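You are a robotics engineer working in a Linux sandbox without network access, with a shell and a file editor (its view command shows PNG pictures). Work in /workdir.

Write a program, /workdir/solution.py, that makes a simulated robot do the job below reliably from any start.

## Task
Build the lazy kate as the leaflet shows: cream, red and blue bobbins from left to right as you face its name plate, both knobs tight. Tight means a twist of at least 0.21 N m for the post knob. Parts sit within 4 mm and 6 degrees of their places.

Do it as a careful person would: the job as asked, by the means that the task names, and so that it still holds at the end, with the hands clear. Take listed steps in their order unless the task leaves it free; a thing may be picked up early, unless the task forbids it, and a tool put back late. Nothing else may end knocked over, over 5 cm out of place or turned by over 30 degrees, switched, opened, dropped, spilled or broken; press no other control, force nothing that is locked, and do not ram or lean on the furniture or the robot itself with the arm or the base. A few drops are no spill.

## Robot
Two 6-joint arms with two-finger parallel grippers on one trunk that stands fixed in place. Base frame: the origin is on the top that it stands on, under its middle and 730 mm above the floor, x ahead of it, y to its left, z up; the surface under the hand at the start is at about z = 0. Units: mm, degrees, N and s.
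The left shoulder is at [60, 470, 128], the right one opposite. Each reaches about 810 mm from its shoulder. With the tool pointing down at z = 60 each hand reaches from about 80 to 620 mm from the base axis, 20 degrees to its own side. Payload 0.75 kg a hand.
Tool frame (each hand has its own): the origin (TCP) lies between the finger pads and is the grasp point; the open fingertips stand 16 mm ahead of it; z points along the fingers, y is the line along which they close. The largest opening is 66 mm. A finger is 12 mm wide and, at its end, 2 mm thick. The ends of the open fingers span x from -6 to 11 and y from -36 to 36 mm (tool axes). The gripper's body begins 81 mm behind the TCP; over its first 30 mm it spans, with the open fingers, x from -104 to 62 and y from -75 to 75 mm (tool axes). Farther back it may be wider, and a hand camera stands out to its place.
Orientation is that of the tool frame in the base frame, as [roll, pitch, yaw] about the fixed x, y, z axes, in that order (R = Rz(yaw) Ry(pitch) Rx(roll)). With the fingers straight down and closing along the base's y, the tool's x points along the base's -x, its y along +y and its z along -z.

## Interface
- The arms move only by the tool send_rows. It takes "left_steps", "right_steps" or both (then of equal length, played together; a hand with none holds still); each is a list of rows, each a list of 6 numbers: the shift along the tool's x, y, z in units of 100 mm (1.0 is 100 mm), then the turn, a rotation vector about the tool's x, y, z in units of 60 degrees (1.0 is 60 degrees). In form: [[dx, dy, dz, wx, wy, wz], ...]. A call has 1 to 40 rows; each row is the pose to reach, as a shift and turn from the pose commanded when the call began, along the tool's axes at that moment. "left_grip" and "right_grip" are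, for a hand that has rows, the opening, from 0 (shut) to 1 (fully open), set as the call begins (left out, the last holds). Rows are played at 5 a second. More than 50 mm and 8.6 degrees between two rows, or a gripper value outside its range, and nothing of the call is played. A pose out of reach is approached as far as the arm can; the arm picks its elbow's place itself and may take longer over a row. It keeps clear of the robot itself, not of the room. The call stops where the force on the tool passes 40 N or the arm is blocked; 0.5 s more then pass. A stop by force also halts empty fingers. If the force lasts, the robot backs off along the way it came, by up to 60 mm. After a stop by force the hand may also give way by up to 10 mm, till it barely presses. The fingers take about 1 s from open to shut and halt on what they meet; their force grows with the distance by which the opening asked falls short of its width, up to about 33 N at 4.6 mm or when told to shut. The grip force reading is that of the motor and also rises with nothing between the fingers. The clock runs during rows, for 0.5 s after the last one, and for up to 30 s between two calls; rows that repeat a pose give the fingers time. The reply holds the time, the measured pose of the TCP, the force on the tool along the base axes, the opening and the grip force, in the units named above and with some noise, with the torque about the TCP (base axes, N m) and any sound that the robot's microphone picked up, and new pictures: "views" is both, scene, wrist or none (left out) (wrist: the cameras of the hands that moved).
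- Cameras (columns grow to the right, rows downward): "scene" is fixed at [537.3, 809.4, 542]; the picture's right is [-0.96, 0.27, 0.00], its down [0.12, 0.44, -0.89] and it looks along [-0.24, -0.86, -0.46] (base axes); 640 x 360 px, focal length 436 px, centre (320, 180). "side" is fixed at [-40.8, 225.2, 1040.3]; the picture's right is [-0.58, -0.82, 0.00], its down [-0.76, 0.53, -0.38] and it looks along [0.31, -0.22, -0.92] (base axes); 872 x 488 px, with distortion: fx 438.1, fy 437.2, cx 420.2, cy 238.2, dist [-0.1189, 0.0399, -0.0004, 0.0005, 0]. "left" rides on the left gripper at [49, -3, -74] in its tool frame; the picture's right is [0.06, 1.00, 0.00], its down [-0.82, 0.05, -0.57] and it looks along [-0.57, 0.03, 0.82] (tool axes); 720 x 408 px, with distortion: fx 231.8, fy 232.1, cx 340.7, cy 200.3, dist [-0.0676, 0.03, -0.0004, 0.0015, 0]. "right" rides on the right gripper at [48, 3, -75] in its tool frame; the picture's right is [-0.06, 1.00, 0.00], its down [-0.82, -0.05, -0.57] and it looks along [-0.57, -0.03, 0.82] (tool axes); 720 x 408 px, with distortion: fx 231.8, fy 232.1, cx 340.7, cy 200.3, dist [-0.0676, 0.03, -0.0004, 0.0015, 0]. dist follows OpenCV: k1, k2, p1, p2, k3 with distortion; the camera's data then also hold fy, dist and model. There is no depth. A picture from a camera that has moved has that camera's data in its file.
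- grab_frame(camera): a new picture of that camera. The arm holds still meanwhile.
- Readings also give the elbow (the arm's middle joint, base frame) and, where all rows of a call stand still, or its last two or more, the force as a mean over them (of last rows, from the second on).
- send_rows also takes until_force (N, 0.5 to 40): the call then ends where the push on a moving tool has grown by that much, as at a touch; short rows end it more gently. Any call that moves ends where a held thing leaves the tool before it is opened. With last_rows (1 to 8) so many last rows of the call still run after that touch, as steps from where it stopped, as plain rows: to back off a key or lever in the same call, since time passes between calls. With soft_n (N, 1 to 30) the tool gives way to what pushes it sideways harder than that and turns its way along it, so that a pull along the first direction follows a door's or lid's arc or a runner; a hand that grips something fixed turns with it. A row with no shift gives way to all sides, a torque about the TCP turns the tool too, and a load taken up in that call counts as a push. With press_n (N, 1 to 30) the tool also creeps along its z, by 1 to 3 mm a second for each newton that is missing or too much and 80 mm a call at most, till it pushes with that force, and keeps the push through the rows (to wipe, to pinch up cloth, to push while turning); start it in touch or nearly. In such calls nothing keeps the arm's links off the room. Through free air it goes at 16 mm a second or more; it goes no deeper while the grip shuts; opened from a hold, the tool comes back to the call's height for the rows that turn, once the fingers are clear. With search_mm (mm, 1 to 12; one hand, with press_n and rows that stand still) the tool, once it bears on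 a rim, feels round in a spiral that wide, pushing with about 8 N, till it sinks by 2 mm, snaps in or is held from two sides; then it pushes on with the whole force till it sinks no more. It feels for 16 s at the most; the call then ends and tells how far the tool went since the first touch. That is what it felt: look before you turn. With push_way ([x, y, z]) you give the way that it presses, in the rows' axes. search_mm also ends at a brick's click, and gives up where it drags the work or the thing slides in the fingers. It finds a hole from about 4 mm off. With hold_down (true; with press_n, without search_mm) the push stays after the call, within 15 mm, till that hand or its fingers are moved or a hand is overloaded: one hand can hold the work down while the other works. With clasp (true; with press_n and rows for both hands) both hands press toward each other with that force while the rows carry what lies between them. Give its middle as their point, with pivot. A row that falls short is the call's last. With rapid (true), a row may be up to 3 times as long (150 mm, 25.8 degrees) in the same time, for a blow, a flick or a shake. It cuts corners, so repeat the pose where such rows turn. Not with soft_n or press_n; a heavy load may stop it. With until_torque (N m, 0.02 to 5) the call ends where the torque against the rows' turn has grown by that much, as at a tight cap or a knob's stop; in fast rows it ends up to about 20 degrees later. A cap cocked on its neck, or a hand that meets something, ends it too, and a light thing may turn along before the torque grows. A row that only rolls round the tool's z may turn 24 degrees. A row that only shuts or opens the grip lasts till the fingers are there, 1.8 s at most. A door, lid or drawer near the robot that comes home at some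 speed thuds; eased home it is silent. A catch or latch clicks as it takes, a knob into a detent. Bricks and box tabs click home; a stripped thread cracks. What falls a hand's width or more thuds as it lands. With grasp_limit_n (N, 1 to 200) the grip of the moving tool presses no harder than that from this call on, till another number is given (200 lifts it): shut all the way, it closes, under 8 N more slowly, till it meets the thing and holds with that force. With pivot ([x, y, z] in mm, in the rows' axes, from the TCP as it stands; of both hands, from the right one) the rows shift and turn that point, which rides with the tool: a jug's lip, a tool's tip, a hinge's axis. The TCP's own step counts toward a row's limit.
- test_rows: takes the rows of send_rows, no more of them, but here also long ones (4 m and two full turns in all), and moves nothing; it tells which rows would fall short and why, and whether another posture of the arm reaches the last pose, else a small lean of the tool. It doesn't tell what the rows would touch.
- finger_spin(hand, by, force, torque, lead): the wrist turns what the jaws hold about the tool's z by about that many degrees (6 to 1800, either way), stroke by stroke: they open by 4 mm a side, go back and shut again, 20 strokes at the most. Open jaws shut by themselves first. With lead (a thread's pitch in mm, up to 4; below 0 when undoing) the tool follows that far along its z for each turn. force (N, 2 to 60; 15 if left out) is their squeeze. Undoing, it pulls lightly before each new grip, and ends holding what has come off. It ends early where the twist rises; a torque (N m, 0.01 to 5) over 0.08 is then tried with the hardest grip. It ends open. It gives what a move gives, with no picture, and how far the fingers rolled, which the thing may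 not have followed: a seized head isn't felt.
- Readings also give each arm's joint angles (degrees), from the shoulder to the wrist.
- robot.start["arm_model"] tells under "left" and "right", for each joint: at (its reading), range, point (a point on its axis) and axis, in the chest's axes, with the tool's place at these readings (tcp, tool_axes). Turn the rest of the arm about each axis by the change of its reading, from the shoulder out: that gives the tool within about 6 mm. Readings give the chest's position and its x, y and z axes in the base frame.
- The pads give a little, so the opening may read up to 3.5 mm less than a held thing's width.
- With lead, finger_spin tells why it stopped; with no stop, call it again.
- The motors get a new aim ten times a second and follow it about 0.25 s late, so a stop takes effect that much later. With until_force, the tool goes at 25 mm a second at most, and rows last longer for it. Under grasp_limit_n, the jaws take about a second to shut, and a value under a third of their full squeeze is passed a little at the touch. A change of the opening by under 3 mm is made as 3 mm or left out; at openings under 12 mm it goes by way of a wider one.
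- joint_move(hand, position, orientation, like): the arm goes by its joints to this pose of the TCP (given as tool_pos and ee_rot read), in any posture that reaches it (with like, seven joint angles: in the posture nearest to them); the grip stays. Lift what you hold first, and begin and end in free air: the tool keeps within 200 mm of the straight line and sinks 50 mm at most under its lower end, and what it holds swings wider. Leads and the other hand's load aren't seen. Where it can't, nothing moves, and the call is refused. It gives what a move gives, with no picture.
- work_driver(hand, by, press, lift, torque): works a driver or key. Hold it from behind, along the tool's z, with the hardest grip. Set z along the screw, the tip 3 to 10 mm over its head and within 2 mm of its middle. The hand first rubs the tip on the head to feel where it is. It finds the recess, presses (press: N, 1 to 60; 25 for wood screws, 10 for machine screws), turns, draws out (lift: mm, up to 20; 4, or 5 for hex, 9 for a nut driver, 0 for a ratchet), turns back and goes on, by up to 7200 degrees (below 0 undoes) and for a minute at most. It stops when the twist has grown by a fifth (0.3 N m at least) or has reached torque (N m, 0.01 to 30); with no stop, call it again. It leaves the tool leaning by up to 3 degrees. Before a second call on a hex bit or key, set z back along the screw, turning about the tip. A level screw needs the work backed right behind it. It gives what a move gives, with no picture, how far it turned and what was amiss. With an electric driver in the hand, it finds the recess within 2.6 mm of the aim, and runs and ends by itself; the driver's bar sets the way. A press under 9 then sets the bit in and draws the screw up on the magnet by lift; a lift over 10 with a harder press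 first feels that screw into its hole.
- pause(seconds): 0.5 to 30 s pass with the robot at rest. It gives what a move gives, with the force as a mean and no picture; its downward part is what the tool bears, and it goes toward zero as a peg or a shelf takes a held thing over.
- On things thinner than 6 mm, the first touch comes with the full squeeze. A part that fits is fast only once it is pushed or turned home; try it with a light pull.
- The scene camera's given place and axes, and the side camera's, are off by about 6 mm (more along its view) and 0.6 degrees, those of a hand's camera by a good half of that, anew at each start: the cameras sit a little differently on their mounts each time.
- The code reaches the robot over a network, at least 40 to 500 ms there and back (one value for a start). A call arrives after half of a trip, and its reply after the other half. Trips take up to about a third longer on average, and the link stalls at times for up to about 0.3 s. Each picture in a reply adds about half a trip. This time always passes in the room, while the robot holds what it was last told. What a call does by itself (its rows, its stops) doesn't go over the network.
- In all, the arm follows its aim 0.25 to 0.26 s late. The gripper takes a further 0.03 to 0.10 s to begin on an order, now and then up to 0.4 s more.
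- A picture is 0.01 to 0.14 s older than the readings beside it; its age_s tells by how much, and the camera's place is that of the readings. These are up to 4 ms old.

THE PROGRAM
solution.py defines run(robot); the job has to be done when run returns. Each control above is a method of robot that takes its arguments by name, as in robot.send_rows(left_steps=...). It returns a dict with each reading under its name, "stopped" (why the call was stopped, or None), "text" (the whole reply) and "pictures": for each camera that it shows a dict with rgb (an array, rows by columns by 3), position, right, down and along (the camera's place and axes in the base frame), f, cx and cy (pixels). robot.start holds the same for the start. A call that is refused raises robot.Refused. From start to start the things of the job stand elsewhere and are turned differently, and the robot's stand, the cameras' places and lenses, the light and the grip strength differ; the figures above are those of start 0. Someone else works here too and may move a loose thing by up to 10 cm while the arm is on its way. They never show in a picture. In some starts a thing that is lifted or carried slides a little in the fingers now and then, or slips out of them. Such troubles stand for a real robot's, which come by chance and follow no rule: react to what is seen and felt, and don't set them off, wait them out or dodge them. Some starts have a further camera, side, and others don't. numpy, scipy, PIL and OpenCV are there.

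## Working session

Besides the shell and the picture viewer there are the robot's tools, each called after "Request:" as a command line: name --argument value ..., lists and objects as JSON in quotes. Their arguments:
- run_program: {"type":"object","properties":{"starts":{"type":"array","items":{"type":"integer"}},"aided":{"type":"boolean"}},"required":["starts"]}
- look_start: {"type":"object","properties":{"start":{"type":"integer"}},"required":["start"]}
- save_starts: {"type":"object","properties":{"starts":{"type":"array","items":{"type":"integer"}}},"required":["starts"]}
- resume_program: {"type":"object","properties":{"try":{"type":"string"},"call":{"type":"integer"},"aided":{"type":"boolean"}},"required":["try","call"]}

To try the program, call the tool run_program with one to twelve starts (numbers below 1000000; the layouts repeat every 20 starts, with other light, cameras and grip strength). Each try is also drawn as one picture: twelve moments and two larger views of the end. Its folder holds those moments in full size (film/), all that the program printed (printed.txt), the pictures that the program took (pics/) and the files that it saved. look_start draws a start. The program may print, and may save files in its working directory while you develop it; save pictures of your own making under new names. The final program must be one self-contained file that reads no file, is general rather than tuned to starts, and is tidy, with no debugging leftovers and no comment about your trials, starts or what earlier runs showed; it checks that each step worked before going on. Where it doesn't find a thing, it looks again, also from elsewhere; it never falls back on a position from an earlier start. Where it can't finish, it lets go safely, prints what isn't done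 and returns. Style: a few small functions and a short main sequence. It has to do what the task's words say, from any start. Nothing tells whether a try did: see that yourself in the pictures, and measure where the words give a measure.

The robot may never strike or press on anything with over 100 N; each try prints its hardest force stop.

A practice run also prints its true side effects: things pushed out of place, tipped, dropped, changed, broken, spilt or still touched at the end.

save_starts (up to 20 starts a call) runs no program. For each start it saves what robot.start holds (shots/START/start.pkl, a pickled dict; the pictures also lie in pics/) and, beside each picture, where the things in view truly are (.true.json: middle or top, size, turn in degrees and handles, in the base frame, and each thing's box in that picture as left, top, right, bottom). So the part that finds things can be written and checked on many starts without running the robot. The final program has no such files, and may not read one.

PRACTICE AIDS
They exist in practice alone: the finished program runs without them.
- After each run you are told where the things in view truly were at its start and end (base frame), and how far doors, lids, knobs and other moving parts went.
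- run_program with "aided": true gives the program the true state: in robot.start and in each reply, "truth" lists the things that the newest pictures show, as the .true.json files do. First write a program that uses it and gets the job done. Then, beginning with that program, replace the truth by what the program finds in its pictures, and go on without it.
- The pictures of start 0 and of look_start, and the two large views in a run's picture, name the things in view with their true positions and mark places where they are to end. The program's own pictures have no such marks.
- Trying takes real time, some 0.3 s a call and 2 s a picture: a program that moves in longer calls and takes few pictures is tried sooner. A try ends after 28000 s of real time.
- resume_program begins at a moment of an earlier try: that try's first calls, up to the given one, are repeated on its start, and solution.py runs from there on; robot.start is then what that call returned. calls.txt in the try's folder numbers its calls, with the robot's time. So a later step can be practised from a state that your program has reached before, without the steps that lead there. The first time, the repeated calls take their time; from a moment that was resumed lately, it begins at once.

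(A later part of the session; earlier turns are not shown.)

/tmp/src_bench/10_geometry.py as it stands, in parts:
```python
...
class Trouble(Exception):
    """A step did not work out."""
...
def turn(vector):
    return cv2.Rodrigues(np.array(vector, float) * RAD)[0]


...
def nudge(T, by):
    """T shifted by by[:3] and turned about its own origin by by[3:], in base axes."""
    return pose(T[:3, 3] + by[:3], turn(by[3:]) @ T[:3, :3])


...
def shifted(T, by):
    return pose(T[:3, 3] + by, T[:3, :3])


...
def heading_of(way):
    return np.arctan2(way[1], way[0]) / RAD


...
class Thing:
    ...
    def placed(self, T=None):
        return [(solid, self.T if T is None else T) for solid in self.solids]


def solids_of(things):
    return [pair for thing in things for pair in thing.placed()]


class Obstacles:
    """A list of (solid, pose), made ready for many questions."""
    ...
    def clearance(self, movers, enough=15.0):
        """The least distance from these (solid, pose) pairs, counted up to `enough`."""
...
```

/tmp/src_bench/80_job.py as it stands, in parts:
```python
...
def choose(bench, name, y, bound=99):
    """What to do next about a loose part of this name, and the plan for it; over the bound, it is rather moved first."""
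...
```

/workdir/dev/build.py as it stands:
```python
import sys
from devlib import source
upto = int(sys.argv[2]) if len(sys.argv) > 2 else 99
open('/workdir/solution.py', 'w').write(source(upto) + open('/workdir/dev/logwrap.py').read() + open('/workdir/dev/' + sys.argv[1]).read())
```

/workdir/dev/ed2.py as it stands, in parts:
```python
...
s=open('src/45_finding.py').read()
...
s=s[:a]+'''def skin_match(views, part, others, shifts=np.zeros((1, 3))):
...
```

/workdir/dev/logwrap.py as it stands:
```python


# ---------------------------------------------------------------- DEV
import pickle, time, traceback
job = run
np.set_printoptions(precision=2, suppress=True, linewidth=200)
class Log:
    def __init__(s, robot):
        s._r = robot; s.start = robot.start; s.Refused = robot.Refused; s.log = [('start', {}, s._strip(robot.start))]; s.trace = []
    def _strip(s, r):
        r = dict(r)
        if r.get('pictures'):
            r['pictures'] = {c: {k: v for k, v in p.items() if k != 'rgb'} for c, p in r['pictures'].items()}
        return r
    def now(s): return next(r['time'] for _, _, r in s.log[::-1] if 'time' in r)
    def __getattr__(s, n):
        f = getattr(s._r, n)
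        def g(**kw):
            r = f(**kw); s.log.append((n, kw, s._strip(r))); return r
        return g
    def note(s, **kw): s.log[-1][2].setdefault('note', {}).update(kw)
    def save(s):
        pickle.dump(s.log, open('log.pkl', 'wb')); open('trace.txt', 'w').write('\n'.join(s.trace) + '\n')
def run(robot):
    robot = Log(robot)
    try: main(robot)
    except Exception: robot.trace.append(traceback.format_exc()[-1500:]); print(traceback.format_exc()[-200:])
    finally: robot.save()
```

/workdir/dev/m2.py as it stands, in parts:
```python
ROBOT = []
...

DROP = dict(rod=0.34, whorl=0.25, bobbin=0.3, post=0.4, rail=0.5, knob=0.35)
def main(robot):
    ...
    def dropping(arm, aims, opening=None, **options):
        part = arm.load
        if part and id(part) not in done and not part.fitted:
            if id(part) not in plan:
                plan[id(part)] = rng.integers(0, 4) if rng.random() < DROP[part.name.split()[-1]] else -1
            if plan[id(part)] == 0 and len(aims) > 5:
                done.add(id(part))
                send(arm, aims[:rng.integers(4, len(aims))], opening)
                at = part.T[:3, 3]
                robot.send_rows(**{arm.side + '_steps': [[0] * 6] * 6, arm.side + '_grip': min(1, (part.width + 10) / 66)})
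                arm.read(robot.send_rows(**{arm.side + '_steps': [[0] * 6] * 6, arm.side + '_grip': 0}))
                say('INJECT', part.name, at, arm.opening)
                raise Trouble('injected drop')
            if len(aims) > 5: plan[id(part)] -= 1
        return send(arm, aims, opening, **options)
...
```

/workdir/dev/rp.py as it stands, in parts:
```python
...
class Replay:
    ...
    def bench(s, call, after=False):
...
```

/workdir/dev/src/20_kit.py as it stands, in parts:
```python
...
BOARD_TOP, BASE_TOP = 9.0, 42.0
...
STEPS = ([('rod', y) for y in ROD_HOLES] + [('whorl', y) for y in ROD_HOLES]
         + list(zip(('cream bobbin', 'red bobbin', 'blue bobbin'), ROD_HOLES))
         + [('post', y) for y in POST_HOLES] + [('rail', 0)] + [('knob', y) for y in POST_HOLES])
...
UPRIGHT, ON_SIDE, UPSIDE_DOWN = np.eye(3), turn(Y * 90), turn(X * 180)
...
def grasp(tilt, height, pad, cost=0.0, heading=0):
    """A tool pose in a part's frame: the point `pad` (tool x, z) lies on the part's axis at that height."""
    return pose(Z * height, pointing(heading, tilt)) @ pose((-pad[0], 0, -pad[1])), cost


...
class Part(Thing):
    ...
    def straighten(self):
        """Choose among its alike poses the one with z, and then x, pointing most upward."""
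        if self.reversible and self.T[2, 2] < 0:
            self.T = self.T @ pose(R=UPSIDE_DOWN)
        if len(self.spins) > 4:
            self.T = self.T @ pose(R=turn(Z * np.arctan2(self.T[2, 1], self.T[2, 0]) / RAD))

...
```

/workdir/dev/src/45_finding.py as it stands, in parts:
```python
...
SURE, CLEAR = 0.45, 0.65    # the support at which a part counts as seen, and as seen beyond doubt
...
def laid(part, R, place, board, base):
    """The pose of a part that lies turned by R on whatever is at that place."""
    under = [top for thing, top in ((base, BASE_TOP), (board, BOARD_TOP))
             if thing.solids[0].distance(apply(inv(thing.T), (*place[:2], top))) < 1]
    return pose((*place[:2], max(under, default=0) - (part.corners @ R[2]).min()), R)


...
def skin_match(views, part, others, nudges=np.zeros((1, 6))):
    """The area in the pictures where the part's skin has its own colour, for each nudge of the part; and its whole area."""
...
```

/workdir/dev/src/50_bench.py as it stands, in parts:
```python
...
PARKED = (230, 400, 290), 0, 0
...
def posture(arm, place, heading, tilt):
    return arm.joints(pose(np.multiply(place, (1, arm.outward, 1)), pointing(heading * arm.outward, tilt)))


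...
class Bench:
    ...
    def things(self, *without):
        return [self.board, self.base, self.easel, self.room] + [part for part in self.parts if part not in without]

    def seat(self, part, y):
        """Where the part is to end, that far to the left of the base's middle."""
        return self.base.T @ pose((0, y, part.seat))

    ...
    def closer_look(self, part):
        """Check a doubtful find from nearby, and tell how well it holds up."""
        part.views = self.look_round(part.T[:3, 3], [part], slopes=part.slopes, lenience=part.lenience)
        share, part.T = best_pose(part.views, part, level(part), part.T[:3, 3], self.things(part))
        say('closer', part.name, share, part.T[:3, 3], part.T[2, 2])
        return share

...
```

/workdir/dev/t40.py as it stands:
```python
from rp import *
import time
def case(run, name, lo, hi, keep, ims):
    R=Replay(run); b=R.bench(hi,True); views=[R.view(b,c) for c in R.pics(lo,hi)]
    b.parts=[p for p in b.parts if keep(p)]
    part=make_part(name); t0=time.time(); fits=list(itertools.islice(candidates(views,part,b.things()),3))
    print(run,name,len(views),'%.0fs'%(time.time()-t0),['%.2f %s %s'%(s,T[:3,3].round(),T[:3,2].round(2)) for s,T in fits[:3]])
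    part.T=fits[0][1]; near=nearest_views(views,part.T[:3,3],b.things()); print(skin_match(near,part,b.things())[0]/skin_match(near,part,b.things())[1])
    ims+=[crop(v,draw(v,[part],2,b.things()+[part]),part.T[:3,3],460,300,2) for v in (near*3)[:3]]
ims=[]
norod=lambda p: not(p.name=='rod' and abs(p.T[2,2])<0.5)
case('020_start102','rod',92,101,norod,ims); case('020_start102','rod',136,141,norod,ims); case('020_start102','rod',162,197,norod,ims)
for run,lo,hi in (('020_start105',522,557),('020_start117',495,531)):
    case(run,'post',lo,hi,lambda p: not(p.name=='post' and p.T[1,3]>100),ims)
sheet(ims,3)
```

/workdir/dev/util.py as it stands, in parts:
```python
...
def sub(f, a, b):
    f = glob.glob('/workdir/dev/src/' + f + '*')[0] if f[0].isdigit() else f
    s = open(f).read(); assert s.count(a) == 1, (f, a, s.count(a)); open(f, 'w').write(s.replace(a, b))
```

```bash
cd /workdir/dev; export OMP_NUM_THREADS=1; cat > ed12.py <<'EOF'
from util import sub
sub('45', """    part.T, dice = T, np.random.default_rng(0)
    for spread in (5, 4, 3, 2, 1):
        nudges = np.vstack([np.zeros(6), dice.normal(0, spread, (120, 6))])
        right, _ = skin_match(views, part, others, nudges)
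        part.T = nudge(part.T, nudges[np.argsort(right)[-4:]].mean(0))
    return part.T
""", """    across = np.array(list(itertools.product(*[(-1, 0, 1)] * 2, [0], *[(-1, 0, 1)] * 2, [0])))
    along = np.outer(np.arange(-24, 25, 2), np.r_[Z, 0 * Z])
    part.T = T
    for steps in (4 * across, 3 * across, 2 * across, along, 2 * across, across, along / 2):
        nudges = steps @ block_diag(*[part.T[:3, :3].T] * 2)
        right, _ = skin_match(views, part, others, nudges)
        part.T = nudge(part.T, nudges[np.argmax(right * (1 - 0.001 * norm(steps, axis=1)))])
    return part.T
""")
EOF
python3 ed12.py; python3 t48.py "[(0,0)]" p > /tmp/o1 & python3 t40.py 2>&1 | grep -v "^\[" | head -3; wait; cat /tmp/o1
```

```text
020_start102 rod 3 12s ['0.76 [371. -97.  13.] [0.05 1.   0.  ]', '0.26 [ 365. -103.   45.] [-0.03  0.9   0.44]', '0.01 [140.  80.   4.] [-0.38  0.92  0.  ]']
020_start102 rod 3 12s ['0.21 [183. 384.  13.] [-0.01  1.    0.  ]', '0.00 [116.  88.   4.] [ 0.59  0.81 -0.  ]', '0.00 [124.  68.   4.] [ 0.55  0.84 -0.  ]']
020_start102 rod 16 18s ['0.85 [371. -97.  13.] [0.05 1.   0.02]', '0.11 [ 301. -612.   37.] [-0.96 -0.16 -0.25]', '0.07 [185. 416.  13.] [-0.13  0.99 -0.03]']
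0 0 0.78[ 0 -2 1] 0.72[ 0 -2 1] 0.85[-4 1 1] 0.55[0 0 1] 0.01[-27  7 -17] 0.42[ 0 -1 1] 0.20[-1 5 7] 0.43[ 7 11 2] false [0.08 0.05 0.01 0.   0.  ]
```

View /tmp/a.png

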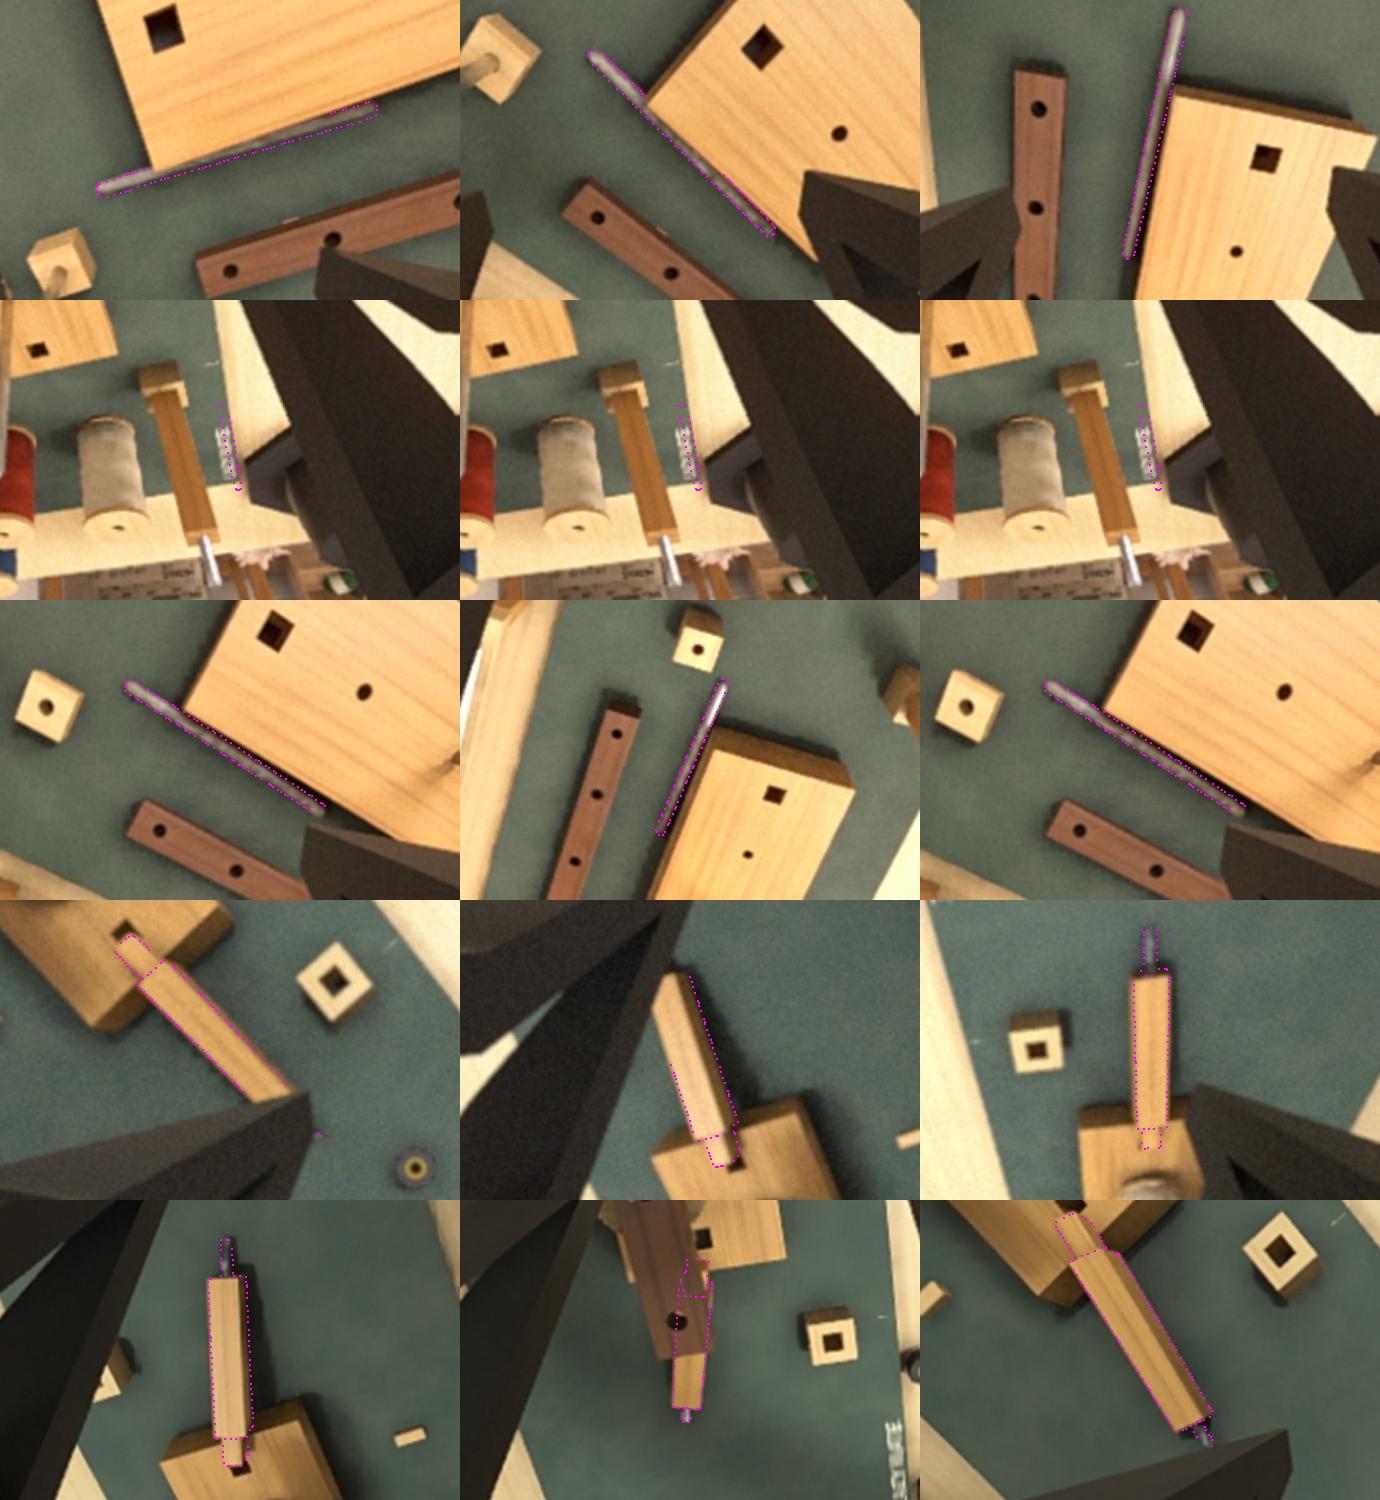

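```bash
cd /workdir/dev; export OMP_NUM_THREADS=1; cat > ed13.py <<'EOF'
from util import sub
sub('20', "    slopes = (50, 70)           # how", "    sure = SURE                 # the support at which it counts as seen\n    slopes = (50, 70)           # how")
sub('20', "[Y * angle for angle in (-24, -12, 12, 24)]\n", "[Y * angle for angle in (-24, -12, 12, 24)]\n    sure = 0.3\n")
sub('45', "SURE, CLEAR = 0.45, 0.65    # the support at which a part counts as seen, and as seen beyond doubt\n\n\n", "")
sub('20', "BOARD_TOP, BASE_TOP = 9.0, 42.0\n", "SURE, CLEAR = 0.45, 0.65        # the share of its outline at which a thing counts as seen, and as seen beyond doubt\nBOARD_TOP, BASE_TOP = 9.0, 42.0\n")
sub('50', "self.closer_look(part) > SURE)", "self.closer_look(part) > part.sure)")
sub('70', "0.3 if part.seen_twice else SURE, False", "0.3 if part.seen_twice else part.sure, False")
EOF
python3 ed13.py; cat > t50.py <<'EOF'
from rp import *
import time
rng=np.random.default_rng(int(sys.argv[2])); name=sys.argv[1]
runs=['020_start100','020_start103','020_start108','020_start114','020_start106','020_start104','016_start51','016_start55','016_start59','016_start77']
res=[]
for k in range(int(sys.argv[3])):
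    run=runs[k%len(runs)]; R=Replay(run)
    calls=[int(l.split()[0]) for l in open('/workdir/runs/%s/trace.txt'%run) if ' PLAN ' in l and name in l and 'pick_up' in l]
    b=R.bench(calls[-1 if name=='rail' else rng.integers(len(calls))])
    for a in b.arms: a.q=posture(a,*PARKED); a.opening=66; a.load=None
    loose=[p for p in b.parts if name in p.name and not p.fitted]; part=loose[0]
    step=[s for s in STEPS if s[0]==part.name][sum(p.name==part.name and p.fitted for p in b.parts)]
    for p in loose[1:]: p.fitted=p.name==part.name
    while True:
        u=rng.random(); at=part.T[:3,3]*u+b.seat(part,step[1])[:3,3]*(1-u)+rng.normal(0,50,3)
        way=ON_SIDE if name in('rod','post','bobbin') else UPSIDE_DOWN if name=='knob' else UPRIGHT
        T=laid(part,turn(Z*rng.uniform(0,360))@way,at,b.board,b.base)
        if Obstacles(solids_of(b.things(part))).clearance(part.placed(shifted(T,Z*1)))>0.3: break
    part.T=T; part.straighten(); part.seen_twice=True; t0=time.time(); out=[]
    try:
        for _ in range(4):
            action,plan=choose(b,*step); out.append('%s%.0f'%(action.__name__[:4],plan.cost))
            if action is not restage: break
            part.T=plan.leave.T; part.straighten()
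    except Lost: out.append('LOST')
    res.append(out[-1][:4]=='pick')
    if not res[-1] or len(out)>1 or plan.cost>8: print(run[9:],(T[:3,3]-b.base.T[:3,3]).round(),'h%.0f'%heading_of(T[:3,2]),out,'%.0fs'%(time.time()-t0),flush=True)
print(name,sum(res),'of',len(res))
EOF
(timeout 560 python3 t50.py rod 1 30 > /tmp/o1 2>&1 & (timeout 280 python3 t50.py post 1 20; timeout 280 python3 t50.py bobbin 1 20) > /tmp/o2 2>&1; wait); cat /tmp/o1 /tmp/o2
```

```text
104 [ 117. -157.   13.] h-71 ['LOST'] 11s
108 [171. -75.  13.] h-70 ['pick9'] 0s
rod 29 of 30
108 [-113. -192.   20.] h-130 ['LOST'] 1s
114 [  -9. -145.   53.] h143 ['LOST'] 2s
106 [  -4. -192.   20.] h-1 ['pick9'] 0s
104 [-53. 201.  20.] h-121 ['LOST'] 1s
106 [ 28. 117.  53.] h-42 ['LOST'] 1s
77 [-16. 174.  20.] h178 ['LOST'] 1s
post 15 of 20
114 [-38.  89.  70.] h59 ['rest1', 'pick1'] 5s
104 [ 83. 186.  37.] h-1 ['LOST'] 12s
55 [ 51. 227.  37.] h61 ['LOST'] 17s
bobbin 18 of 20
```

```bash
cd /workdir/dev; export OMP_NUM_THREADS=1; cat > ed14.py <<'EOF'
from util import sub
sub('20', """class Part(Thing):""", """def lying_grasps(heights, depth):
    \"\"\"Grasps for a long thing on its side, at these places along it.\"\"\"
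    return [grasp(tilt, height, (4, depth), abs(tilt - 90) / 40 + abs(height) / 40) for tilt in (50, 70, 90, 110, 130) for height in heights]


class Part(Thing):""")
sub('20', "for depth in (4, 15.5)]\n", "for depth in (4, 15.5)]\n    spare_grasps = lying_grasps((0, 35, 65), 15.5)\n")
sub('20', "for tilt in (15, 30, 45, 60, 72)]\n", "for tilt in (15, 30, 45, 60, 72)]\n    spare_grasps = lying_grasps((0, 30), 12)\n")
sub('20', "for depth in (4, 9)]\n", "for depth in (4, 9)]\n    spare_grasps = lying_grasps((-48, -20, 10, 42), 14)\n")
EOF
python3 ed14.py; (timeout 560 python3 t50.py bobbin 1 20 > /tmp/o1 2>&1 & (timeout 500 python3 t50.py post 1 20;) > /tmp/o2 2>&1; wait); cat /tmp/o1 /tmp/o2
```

```text
114 [-38.  89.  70.] h59 ['rest1', 'pick1'] 8s
104 [ 83. 186.  37.] h-1 ['rest5', 'pick1'] 14s
55 [ 51. 227.  37.] h61 ['rest2', 'pick1'] 13s
bobbin 20 of 20
108 [-113. -192.   20.] h-130 ['rest4', 'pick1'] 2s
114 [  -9. -145.   53.] h143 ['rest2', 'pick2'] 3s
106 [  -4. -192.   20.] h-1 ['pick9'] 0s
104 [-53. 201.  20.] h-121 ['rest5', 'pick2'] 3s
106 [ 28. 117.  53.] h-42 ['rest6', 'pick4'] 3s
77 [-16. 174.  20.] h178 ['LOST'] 4s
post 19 of 20
```

```bash
cd /workdir/dev; export OMP_NUM_THREADS=1; ls -la /workdir/runs/022_start128 /workdir/runs/022_start135 | head -20; python3 - <<'EOF'
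from util import sub
sub('/workdir/dev/m2.py', """            if plan[id(part)] == 0 and len(aims) > 5:
                done.add(id(part))
""", """            if plan[id(part)] == 0 and len(aims) > 5 and (abs(part.T[0, 3] - ROBOT[1].base.T[0, 3]) > 12 or part.T[2, 3] > part.entry + 15):
                done.add(id(part))
""")
sub('/workdir/dev/m2.py', "                raise Trouble('injected drop')\n", "                arm.aim = arm.q.copy()\n                raise Trouble('injected drop')\n")
sub('/workdir/dev/m2.py', "rng.integers(0, 4) if", "rng.choice([0, 1, 1, 2, 2]) if")
sub('/workdir/dev/m2.py', "rod=0.34,", "rod=0.25,")
EOF
python3 build.py m2.py; (nohup sh -c "python3 t50.py knob 1 40; python3 t50.py whorl 1 40; python3 t50.py rail 1 30" > /tmp/plan1.txt 2>&1 &)
```

```text
/workdir/runs/022_start128:
total 128
drwxr-xr-x  4 agent agent  4096 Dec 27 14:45 .
drwxr-xr-x 83 agent agent  4096 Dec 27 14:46 ..
drwxr-xr-x  2 agent agent 20480 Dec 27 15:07 .link
drwxr-xr-x  2 agent agent 12288 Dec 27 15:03 pics
-rw-r--r--  1 agent agent     0 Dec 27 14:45 printed.txt
-rw-r--r--  1 agent agent 88767 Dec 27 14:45 solution.py

/workdir/runs/022_start135:
total 132
drwxr-xr-x  4 agent agent  4096 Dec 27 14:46 .
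drwxr-xr-x 83 agent agent  4096 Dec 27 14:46 ..
drwxr-xr-x  2 agent agent 20480 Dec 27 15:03 .link
drwxr-xr-x  2 agent agent 12288 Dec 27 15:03 pics
-rw-r--r--  1 agent agent     0 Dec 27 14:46 printed.txt
-rw-r--r--  1 agent agent 88767 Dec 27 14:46 solution.py
```

Request:
run_program --starts '[120,122,129,131,128,135]'

```text
start 120: the program ran to its end; ended at 520 s after 209 calls; force stops 0; side effects: none; picture: runs/023_start120/film.png
truly, at the start (base frame, mm): steel rod middle [395.0, -205.0, 86.0], turned -90.0 degrees; brake whorl middle [162.0, 99.0, 11.0], turned -91.0 degrees; cream yarn bobbin middle [290.0, 315.0, 55.0], turned -90.0 degrees; steel rod middle [395.0, -265.0, 86.0], turned -90.0 degrees; brake whorl middle [248.0, -277.0, 14.0], turned 130.0 degrees; red yarn bobbin middle [349.0, 236.0, 55.0], turned -9.0 degrees; steel rod middle [395.0, -325.0, 86.0], turned -90.0 degrees; brake whorl middle [328.0, -267.0, 14.0], turned 55.0 degrees; blue yarn bobbin middle [449.0, 351.0, 55.0], turned 61.0 degrees; post middle [225.0, 250.0, 91.0], turned -90.0 degrees; post middle [225.0, -210.0, 91.0], turned -90.0 degrees; top rail middle [455.0, -220.0, 16.0], turned -94.0 degrees; post knob middle [222.0, 297.0, 18.0], turned -78.0 degrees; post knob middle [310.0, -174.0, 18.0], turned -113.0 degrees; lazy kate base middle [305.0, 20.0, 26.0], turned -90.0 degrees; lazy kate kit board middle [335.0, 20.0, 19.0], turned -90.0 degrees
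truly, at the end (base frame, mm): steel rod middle [304.0, 18.0, 93.0], turned -72.0 degrees; brake whorl middle [162.0, 99.0, 11.0], turned -91.0 degrees; cream yarn bobbin middle [290.0, 315.0, 55.0], turned -90.0 degrees; steel rod middle [372.0, -29.0, 13.0], turned 178.0 degrees; brake whorl middle [248.0, -277.0, 14.0], turned 130.0 degrees; red yarn bobbin middle [349.0, 236.0, 55.0], turned -9.0 degrees; steel rod middle [304.0, 90.0, 93.0], turned -50.0 degrees; brake whorl middle [328.0, -267.0, 14.0], turned 55.0 degrees; blue yarn bobbin middle [449.0, 351.0, 55.0], turned 61.0 degrees; post middle [225.0, 250.0, 91.0], turned -90.0 degrees; post middle [225.0, -210.0, 91.0], turned -90.0 degrees; top rail middle [455.0, -220.0, 16.0], turned -94.0 degrees; post knob middle [222.0, 297.0, 18.0], turned -78.0 degrees; post knob middle [310.0, -174.0, 18.0], turned -113.0 degrees
Stopped: a rod lies where no hand can grip it. Not fitted: rod, whorl, whorl, whorl, cream bobbin, red bobbin, blue bobbin, post, post, rail, knob, knob.

start 122: the program ran to its end; ended at 2057 s after 931 calls; force stops 0; side effects: none; picture: runs/023_start122/film.png
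truly, at the start (base frame, mm): steel rod middle [395.0, -205.0, 86.0], turned -90.0 degrees; brake whorl middle [440.0, -261.0, 14.0], turned 174.0 degrees; cream yarn bobbin middle [290.0, 315.0, 55.0], turned -90.0 degrees; steel rod middle [395.0, -265.0, 86.0], turned -90.0 degrees; brake whorl middle [422.0, -389.0, 14.0], turned 65.0 degrees; red yarn bobbin middle [385.0, 298.0, 55.0], turned 46.0 degrees; steel rod middle [395.0, -325.0, 86.0], turned -90.0 degrees; brake whorl middle [263.0, -372.0, 14.0], turned 65.0 degrees; blue yarn bobbin middle [440.0, 405.0, 55.0], turned 83.0 degrees; post middle [225.0, 250.0, 91.0], turned -90.0 degrees; post middle [225.0, -210.0, 91.0], turned -90.0 degrees; top rail middle [430.0, 20.0, 22.0], turned -90.0 degrees; post knob middle [223.0, 398.0, 18.0], turned -114.0 degrees; post knob middle [332.0, -332.0, 18.0], turned 165.0 degrees; lazy kate base middle [305.0, 20.0, 26.0], turned -90.0 degrees; lazy kate kit board middle [335.0, 20.0, 19.0], turned -90.0 degrees
truly, at the end (base frame, mm): steel rod middle [305.0, 20.0, 93.0], turned -75.0 degrees; brake whorl middle [305.0, -52.0, 47.0], turned 85.0 degrees; cream yarn bobbin middle [304.0, 92.0, 98.0], turned -106.0 degrees; steel rod middle [305.0, -52.0, 93.0], turned 165.0 degrees; brake whorl middle [305.0, 20.0, 47.0], turned -72.0 degrees; red yarn bobbin middle [304.0, 19.0, 98.0], turned 12.0 degrees; steel rod middle [305.0, 92.0, 93.0], turned -34.0 degrees; brake whorl middle [305.0, 92.0, 47.0], turned -94.0 degrees; blue yarn bobbin middle [304.0, -52.0, 98.0], turned 47.0 degrees; post middle [305.0, 152.0, 100.0], turned -91.0 degrees; post middle [305.0, -112.0, 100.0], turned -93.0 degrees; top rail middle [305.0, 21.0, 159.0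], turned -90.0 degrees; post knob middle [305.0, 152.0, 175.0], turned -179.0 degrees; post knob middle [305.0, -112.0, 175.0], turned 179.0 degrees
The lazy kate is built, and both knobs are tight.

start 129: the program ran to its end; ended at 1584 s after 752 calls; force stops 0; side effects: none; picture: runs/023_start129/film.png
truly, at the start (base frame, mm): steel rod middle [395.0, -205.0, 86.0], turned -90.0 degrees; brake whorl middle [450.0, -375.0, 14.0], turned 66.0 degrees; cream yarn bobbin middle [318.0, 265.0, 55.0], turned 68.0 degrees; steel rod middle [395.0, -265.0, 86.0], turned -90.0 degrees; brake whorl middle [370.0, -423.0, 13.0], turned 15.0 degrees; red yarn bobbin middle [450.0, 223.0, 55.0], turned 131.0 degrees; steel rod middle [395.0, -325.0, 86.0], turned -90.0 degrees; brake whorl middle [450.0, -313.0, 14.0], turned -95.0 degrees; blue yarn bobbin middle [383.0, 422.0, 55.0], turned 76.0 degrees; post middle [225.0, 250.0, 91.0], turned -90.0 degrees; post middle [225.0, -210.0, 91.0], turned -90.0 degrees; top rail middle [464.0, -9.0, 19.0], turned -99.0 degrees; post knob middle [261.0, 355.0, 18.0], turned -27.0 degrees; post knob middle [221.0, -62.0, 18.0], turned -3.0 degrees; lazy kate base middle [305.0, 20.0, 26.0], turned -90.0 degrees; lazy kate kit board middle [335.0, 20.0, 19.0], turned -90.0 degrees
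truly, at the end (base frame, mm): steel rod middle [305.0, -52.0, 93.0], turned -61.0 degrees; brake whorl middle [305.0, 20.0, 47.0], turned 124.0 degrees; cream yarn bobbin middle [304.0, 92.0, 98.0], turned 73.0 degrees; steel rod middle [305.0, 20.0, 93.0], turned -75.0 degrees; brake whorl middle [304.0, 92.0, 47.0], turned 123.0 degrees; red yarn bobbin middle [305.0, 20.0, 98.0], turned 90.0 degrees; steel rod middle [305.0, 92.0, 93.0], turned -46.0 degrees; brake whorl middle [304.0, -52.0, 47.0], turned -44.0 degrees; blue yarn bobbin middle [304.0, -53.0, 98.0], turned 46.0 degrees; post middle [305.0, 153.0, 101.0], turned -92.0 degrees; post middle [305.0, -112.0, 103.0], turned -93.0 degrees; top rail middle [305.0, 21.0, 161.0], turned -90.0 degrees; post knob middle [304.0, 153.0, 176.0], turned -87.0 degrees; post knob middle [304.0, -111.0, 179.0], turned -168.0 degrees
The lazy kate is built, and both knobs are tight.

start 131: the program ran to its end; ended at 2120 s after 783 calls; force stops 0; side effects: none; picture: runs/023_start131/film.png
truly, at the start (base frame, mm): steel rod middle [395.0, -155.0, 86.0], turned -90.0 degrees; brake whorl middle [430.0, -194.0, 14.0], turned 95.0 degrees; cream yarn bobbin middle [310.0, 327.0, 55.0], turned -15.0 degrees; steel rod middle [395.0, -215.0, 86.0], turned -90.0 degrees; brake whorl middle [326.0, -378.0, 11.0], turned 2.0 degrees; red yarn bobbin middle [397.0, 299.0, 55.0], turned 61.0 degrees; steel rod middle [395.0, -275.0, 86.0], turned -90.0 degrees; brake whorl middle [175.0, -178.0, 14.0], turned -25.0 degrees; blue yarn bobbin middle [373.0, 472.0, 55.0], turned -91.0 degrees; post middle [225.0, 300.0, 91.0], turned -90.0 degrees; post middle [225.0, -160.0, 91.0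], turned -90.0 degrees; top rail middle [438.0, 99.0, 22.0], turned -89.0 degrees; post knob middle [282.0, 490.0, 18.0], turned 114.0 degrees; post knob middle [263.0, -294.0, 18.0], turned 64.0 degrees; lazy kate base middle [305.0, 70.0, 26.0], turned -90.0 degrees; lazy kate kit board middle [335.0, 70.0, 19.0], turned -90.0 degrees
truly, at the end (base frame, mm): steel rod middle [505.0, -108.0, 73.0], turned -92.0 degrees; brake whorl middle [430.0, -194.0, 14.0], turned 95.0 degrees; cream yarn bobbin middle [310.0, 327.0, 55.0], turned -15.0 degrees; steel rod middle [380.0, -200.0, 103.0], turned -106.0 degrees; brake whorl middle [326.0, -378.0, 11.0], turned 2.0 degrees; red yarn bobbin middle [397.0, 299.0, 55.0], turned 61.0 degrees; steel rod middle [305.0, 142.0, 93.0], turned 109.0 degrees; brake whorl middle [175.0, -178.0, 14.0], turned -25.0 degrees; blue yarn bobbin middle [373.0, 472.0, 55.0], turned -91.0 degrees; post middle [225.0, 300.0, 91.0], turned -90.0 degrees; post middle [225.0, -160.0, 91.0], turned -90.0 degrees; top rail middle [438.0, 99.0, 22.0], turned -89.0 degrees; post knob middle [282.0, 490.0, 18.0], turned 114.0 degrees; post knob middle [263.0, -294.0, 18.0], turned 64.0 degrees; lazy kate base middle [305.0, 70.0, 26.0], turned -90.0 degrees
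Stopped: the rod could not be fitted. Not fitted: rod, rod, whorl, whorl, whorl, cream bobbin, red bobbin, blue bobbin, post, post, rail, knob, knob.

start 128: the program ran to its end; ended at 1702 s after 801 calls; force stops 0; side effects: none; picture: runs/023_start128/film.png
truly, at the start (base frame, mm): steel rod middle [395.0, -205.0, 86.0], turned -90.0 degrees; brake whorl middle [175.0, -183.0, 14.0], turned -59.0 degrees; cream yarn bobbin middle [320.0, 275.0, 55.0], turned -18.0 degrees; steel rod middle [395.0, -265.0, 86.0], turned -90.0 degrees; brake whorl middle [312.0, -177.0, 14.0], turned -58.0 degrees; red yarn bobbin middle [404.0, 240.0, 55.0], turned -107.0 degrees; steel rod middle [395.0, -325.0, 86.0], turned -90.0 degrees; brake whorl middle [399.0, -388.0, 14.0], turned 125.0 degrees; blue yarn bobbin middle [425.0, 362.0, 55.0], turned -132.0 degrees; post middle [225.0, 250.0, 91.0], turned -90.0 degrees; post middle [225.0, -210.0, 91.0], turned -90.0 degrees; top rail middle [409.0, 23.0, 20.0], turned 93.0 degrees; post knob middle [202.0, 355.0, 18.0], turned -54.0 degrees; post knob middle [321.0, -406.0, 18.0], turned 59.0 degrees; lazy kate base middle [305.0, 20.0, 26.0], turned -90.0 degrees; lazy kate kit board middle [335.0, 20.0, 19.0], turned -90.0 degrees
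truly, at the end (base frame, mm): steel rod middle [305.0, 92.0, 93.0], turned -66.0 degrees; brake whorl middle [305.0, 92.0, 47.0], turned -81.0 degrees; cream yarn bobbin middle [304.0, 92.0, 98.0], turned -7.0 degrees; steel rod middle [305.0, 20.0, 93.0], turned 35.0 degrees; brake whorl middle [304.0, -52.0, 47.0], turned -119.0 degrees; red yarn bobbin middle [305.0, 21.0, 98.0], turned -147.0 degrees; steel rod middle [305.0, -52.0, 93.0], turned -87.0 degrees; brake whorl middle [305.0, 20.0, 47.0], turned 71.0 degrees; blue yarn bobbin middle [304.0, -52.0, 98.0], turned 153.0 degrees; post middle [305.0, 152.0, 100.0], turned -92.0 degrees; post middle [305.0, -112.0, 100.0], turned -93.0 degrees; top rail middle [305.0, 21.0, 159.0], turned 90.0 degrees; post knob middle [305.0, 152.0, 175.0], turned -84.0 degrees; post knob middle [305.0, -112.0, 175.0], turned 83.0 degrees
The lazy kate is built, and both knobs are tight.

start 135: the program ran to its end; ended at 874 s after 396 calls; force stops 0; side effects: none; picture: runs/023_start135/film.png
truly, at the start (base frame, mm): steel rod middle [395.0, -205.0, 86.0], turned -90.0 degrees; brake whorl middle [200.0, 54.0, 14.0], turned 138.0 degrees; cream yarn bobbin middle [332.0, 280.0, 55.0], turned 123.0 degrees; steel rod middle [395.0, -265.0, 86.0], turned -90.0 degrees; brake whorl middle [270.0, -333.0, 14.0], turned -143.0 degrees; red yarn bobbin middle [444.0, 255.0, 55.0], turned -166.0 degrees; steel rod middle [395.0, -325.0, 86.0], turned -90.0 degrees; brake whorl middle [324.0, -433.0, 10.0], turned -80.0 degrees; blue yarn bobbin middle [438.0, 398.0, 55.0], turned 89.0 degrees; post middle [225.0, 250.0, 91.0], turned -90.0 degrees; post middle [225.0, -210.0, 91.0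], turned -90.0 degrees; top rail middle [428.0, -36.0, 22.0], turned -96.0 degrees; post knob middle [222.0, 376.0, 18.0], turned -138.0 degrees; post knob middle [373.0, -369.0, 18.0], turned 90.0 degrees; lazy kate base middle [305.0, 20.0, 26.0], turned -90.0 degrees; lazy kate kit board middle [335.0, 20.0, 19.0], turned -90.0 degrees
truly, at the end (base frame, mm): steel rod middle [305.0, -52.0, 93.0], turned -75.0 degrees; brake whorl middle [305.0, 92.0, 47.0], turned 80.0 degrees; cream yarn bobbin middle [265.0, 214.0, 36.0], turned -60.0 degrees; steel rod middle [305.0, 20.0, 93.0], turned -71.0 degrees; brake whorl middle [304.0, 20.0, 47.0], turned 125.0 degrees; red yarn bobbin middle [444.0, 255.0, 55.0], turned -166.0 degrees; steel rod middle [305.0, 93.0, 93.0], turned -46.0 degrees; brake whorl middle [305.0, -51.0, 47.0], turned -105.0 degrees; blue yarn bobbin middle [438.0, 398.0, 55.0], turned 89.0 degrees; post middle [225.0, 250.0, 91.0], turned -91.0 degrees; post middle [225.0, -210.0, 91.0], turned -90.0 degrees; top rail middle [428.0, -36.0, 22.0], turned -96.0 degrees; post knob middle [222.0, 376.0, 18.0], turned -138.0 degrees; post knob middle [373.0, -369.0, 18.0], turned 90.0 degrees
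Stopped: a cream bobbin is nowhere to be seen. Not fitted: cream bobbin, red bobbin, blue bobbin, post, post, rail, knob, knob.
```

```bash
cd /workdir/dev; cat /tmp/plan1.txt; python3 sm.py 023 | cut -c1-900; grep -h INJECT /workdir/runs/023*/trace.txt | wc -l
```

```text
100 [  22. -243.   18.] h62 ['rest5', 'rest7', 'pick0'] 25s
103 [ -32. -188.   18.] h-180 ['rest6', 'rest7', 'rest2', 'pick0'] 50s
108 [-18. 199.  18.] h134 ['rest6', 'rest2', 'pick0'] 23s
114 [ 69. 345.  18.] h100 ['rest2', 'rest2', 'pick0'] 14s
106 [   8. -204.   18.] h4 ['rest5', 'rest2', 'rest2', 'pick0'] 35s
104 [-39. 265.  18.] h-161 ['rest5', 'rest3', 'pick0'] 21s
51 [55. 42. 51.] h122 ['rest14', 'rest3', 'pick0'] 33s
55 [ 46. 102.  51.] h-131 ['rest9', 'rest2', 'pick0'] 61s
59 [ -95. -288.   18.] h159 ['rest3', 'rest4', 'pick0'] 32s
77 [  60. -212.   18.] h33 ['rest12', 'rest3', 'rest4', 'pick1'] 66s
100 [-69. -65.  18.] h-64 ['rest6', 'rest2', 'rest1', 'pick0'] 44s
103 [ -42. -121.   51.] h45 ['rest7', 'rest3', 'pick0'] 25s
108 [-121.  300.   18.] h172 ['rest3', 'rest3', 'pick0'] 20s
114 [-83. -23.  18.] h-100 ['rest4', 'rest3', 'rest2', 'pick0'] 51s
106 [  22. -306.   18.] h158 ['rest3', 'rest2', 'pick0'] 18s
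104 [-109. -300.   18.] h-42 ['rest2', 'rest3', 'pick0'] 17s
51 [ -54. -325.   18.] h-36 ['rest2', 'rest3', 'pick0'] 14s
55 [ 108. -410.   18.] h-45 ['rest2', 'rest1', 'pick0'] 10s
59 [ -73. -324.   18.] h21 ['rest3', 'rest3', 'pick0'] 15s
77 [   8. -197.   18.] h91 ['rest6', 'rest2', 'rest2', 'pick0'] 31s
100 [ 44. -57.  51.] h69 ['rest12', 'rest10', 'rest2', 'pick0'] 40s
103 [-38. -31.  51.] h44 ['rest11', 'rest3', 'pick0'] 23s
108 [ -79. -114.   18.] h-165 ['rest2', 'rest7', 'rest1', 'pick0'] 42s
114 [-116. -289.   18.] h104 ['rest3', 'rest4', 'pick0'] 19s
106 [ -12. -232.   18.] h153 ['rest5', 'rest2', 'rest2', 'pick0'] 36s
104 [ -81. -272.   18.] h94 ['rest4', 'rest3', 'pick0'] 23s
51 [ -46. -305.   18.] h-27 ['rest3', 'rest3', 'pick0'] 19s
55 [ 39. -25.  51.] h-107 ['LOST'] 19s
59 [-152. -189.    9.] h-47 ['rest5', 'rest6', 'rest2', 'pick0'] 34s
77 [ -21. -250.   18.] h5 ['rest3', 'rest3', 'pick0'] 17s
100 [  94. -173.   18.] h-78 ['rest8', 'rest3', 'rest4', 'pick0'] 23s
103 [-38. -51.  51.] h-83 ['rest10', 'rest3', 'pick0'] 21s
108 [-43. 151.  51.] h-103 ['rest6', 'rest3', 'pick0'] 18s
114 [-100.  308.   18.] h32 ['rest3', 'rest4', 'pick0'] 19s
106 [-32. 126.  51.] h132 ['rest2', 'rest5', 'rest1', 'pick0'] 33s
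104 [ -50. -279.   18.] h-103 ['rest3', 'rest2', 'pick0'] 18s
51 [  10. -331.   18.] h-30 ['rest3', 'rest2', 'pick0'] 16s
55 [ -20. -170.   18.] h63 ['rest7', 'rest6', 'rest2', 'pick0'] 53s
59 [ -30. -391.   18.] h49 ['rest2', 'rest2', 'pick0'] 15s
77 [  -7. -287.   18.] h8 ['rest3', 'rest3', 'pick0'] 21s
knob 39 of 40
103 [  73. -146.   14.] h0 ['pick8'] 1s
whorl 40 of 40
103 [177. -10.  16.] h0 ['draw0'] 0s
108 [82. 61. 16.] h0 ['rest4', 'pick0'] 9s
106 [ -44. -138.   49.] h0 ['rest3', 'pick1'] 7s
55 [  79. -128.   16.] h0 ['rest5', 'pick1'] 8s
59 [179.  69.  16.] h0 ['rest2', 'pick1'] 4s
100 [  38. -136.   49.] h0 ['rest3', 'pick1'] 5s
55 [ 82. -39.  16.] h0 ['rest8', 'pick1'] 9s
100 [56. 14. 49.] h0 ['rest6', 'pick3'] 9s
108 [ 54. -14.  49.] h0 ['rest7', 'pick3'] 9s
114 [55. 25. 49.] h0 ['rest7', 'pick1'] 11s
104 [-45.  81.  49.] h0 ['rest4', 'pick1'] 11s
77 [74. 25. 16.] h0 ['LOST'] 12s
rail 28 of 30
120 | 90 rod:slip; 158 rod:restage; 165 rod:nogrip; 184 rod:closer0.54; 184 rod:restage; 186 rod:conf0.40; 190 rod:nogrip; 209 rod:closer0.54; 209 rod:a rod lies where no hand can grip it | tighten x0
122 | 90 rod:injected drop; 147 rod:slip; 290 whorl:injected drop; 317 whorl:injected drop; 328 whorl:seated0.01; 328 stuck0.10; 434 whorl:slip; 588 post:injected drop | tighten x2
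128 | 60 rod:injected drop; 78 rod:closer0.52; 164 rod:seated0.20; 172 rod:seated0.13; 172 stuck0.16; 184 rod:closer0.00; 191 rod:closer0.40; 228 rod:restage; 230 rod:conf0.46; 299 whorl:injected drop; 437 red:injected drop; 555 post:injected drop | tighten x2
129 | 48 rail:draw_nearer; 238 whorl:injected drop; 296 cream:injected drop; 307 cream:seated0.48; 440 rail:injected drop; 441 rail:right arm cannot move there in a straight line; 531 knob:injected drop; 642 knob:restage | tighten x2
131 | 63 rod:injected drop; 74 rod:seated0.08; 74 stuck0.09; 100 rod:injected drop; 155 rod:closer0.38; 165 rod:injected drop; 186 rod:rod does not go into its place; 200 rod:nogrip; 218 rod:closer0.06; 260 rod:closer0.18; 266 rod:closer0.31; 293 rod:restage; 300 rod:nogrip; 326 rod:closer0.26; 333 rod:closer0.34; 335 rod:conf0.45; 341 rod:nogrip; 359 rod:closer0.45; 361 rod:conf0.46; 367 rod:nogrip; 388 rod:closer0.35; 390 rod:conf0.51; 396 rod:nogrip; 414 rod:closer0.37; 416 rod:conf0.44; 422 rod:nogrip; 444 rod:closer0.36; 444 rod:restage; 446 rod:conf0.50; 451 rod:nogrip; 470 rod:closer0.39; 470 rod:restage; 472 rod:conf0.39; 476 rod:nogrip; 497 rod:closer0.32; 499 rod:conf0.45; 505 rod:nogrip; 525 rod:closer0.37; 527 rod:conf0.48; 530 rod:moved; 546 rod:closer0.41; 548 rod:conf0.50; 554 rod:nogrip; 574 rod:closer0.44; 576 rod:conf0.44; 582 rod:nogrip; 600 rod:closer0.38; 602 rod:mov
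135 | 173 whorl:injected drop; 224 whorl:injected drop; 250 whorl:injected drop; 296 cream:injected drop; 318 cream:closer0.08; 396 cream:closer0.20; 396 cream:a cream bobbin is nowhere to be seen | tighten x0
19
```

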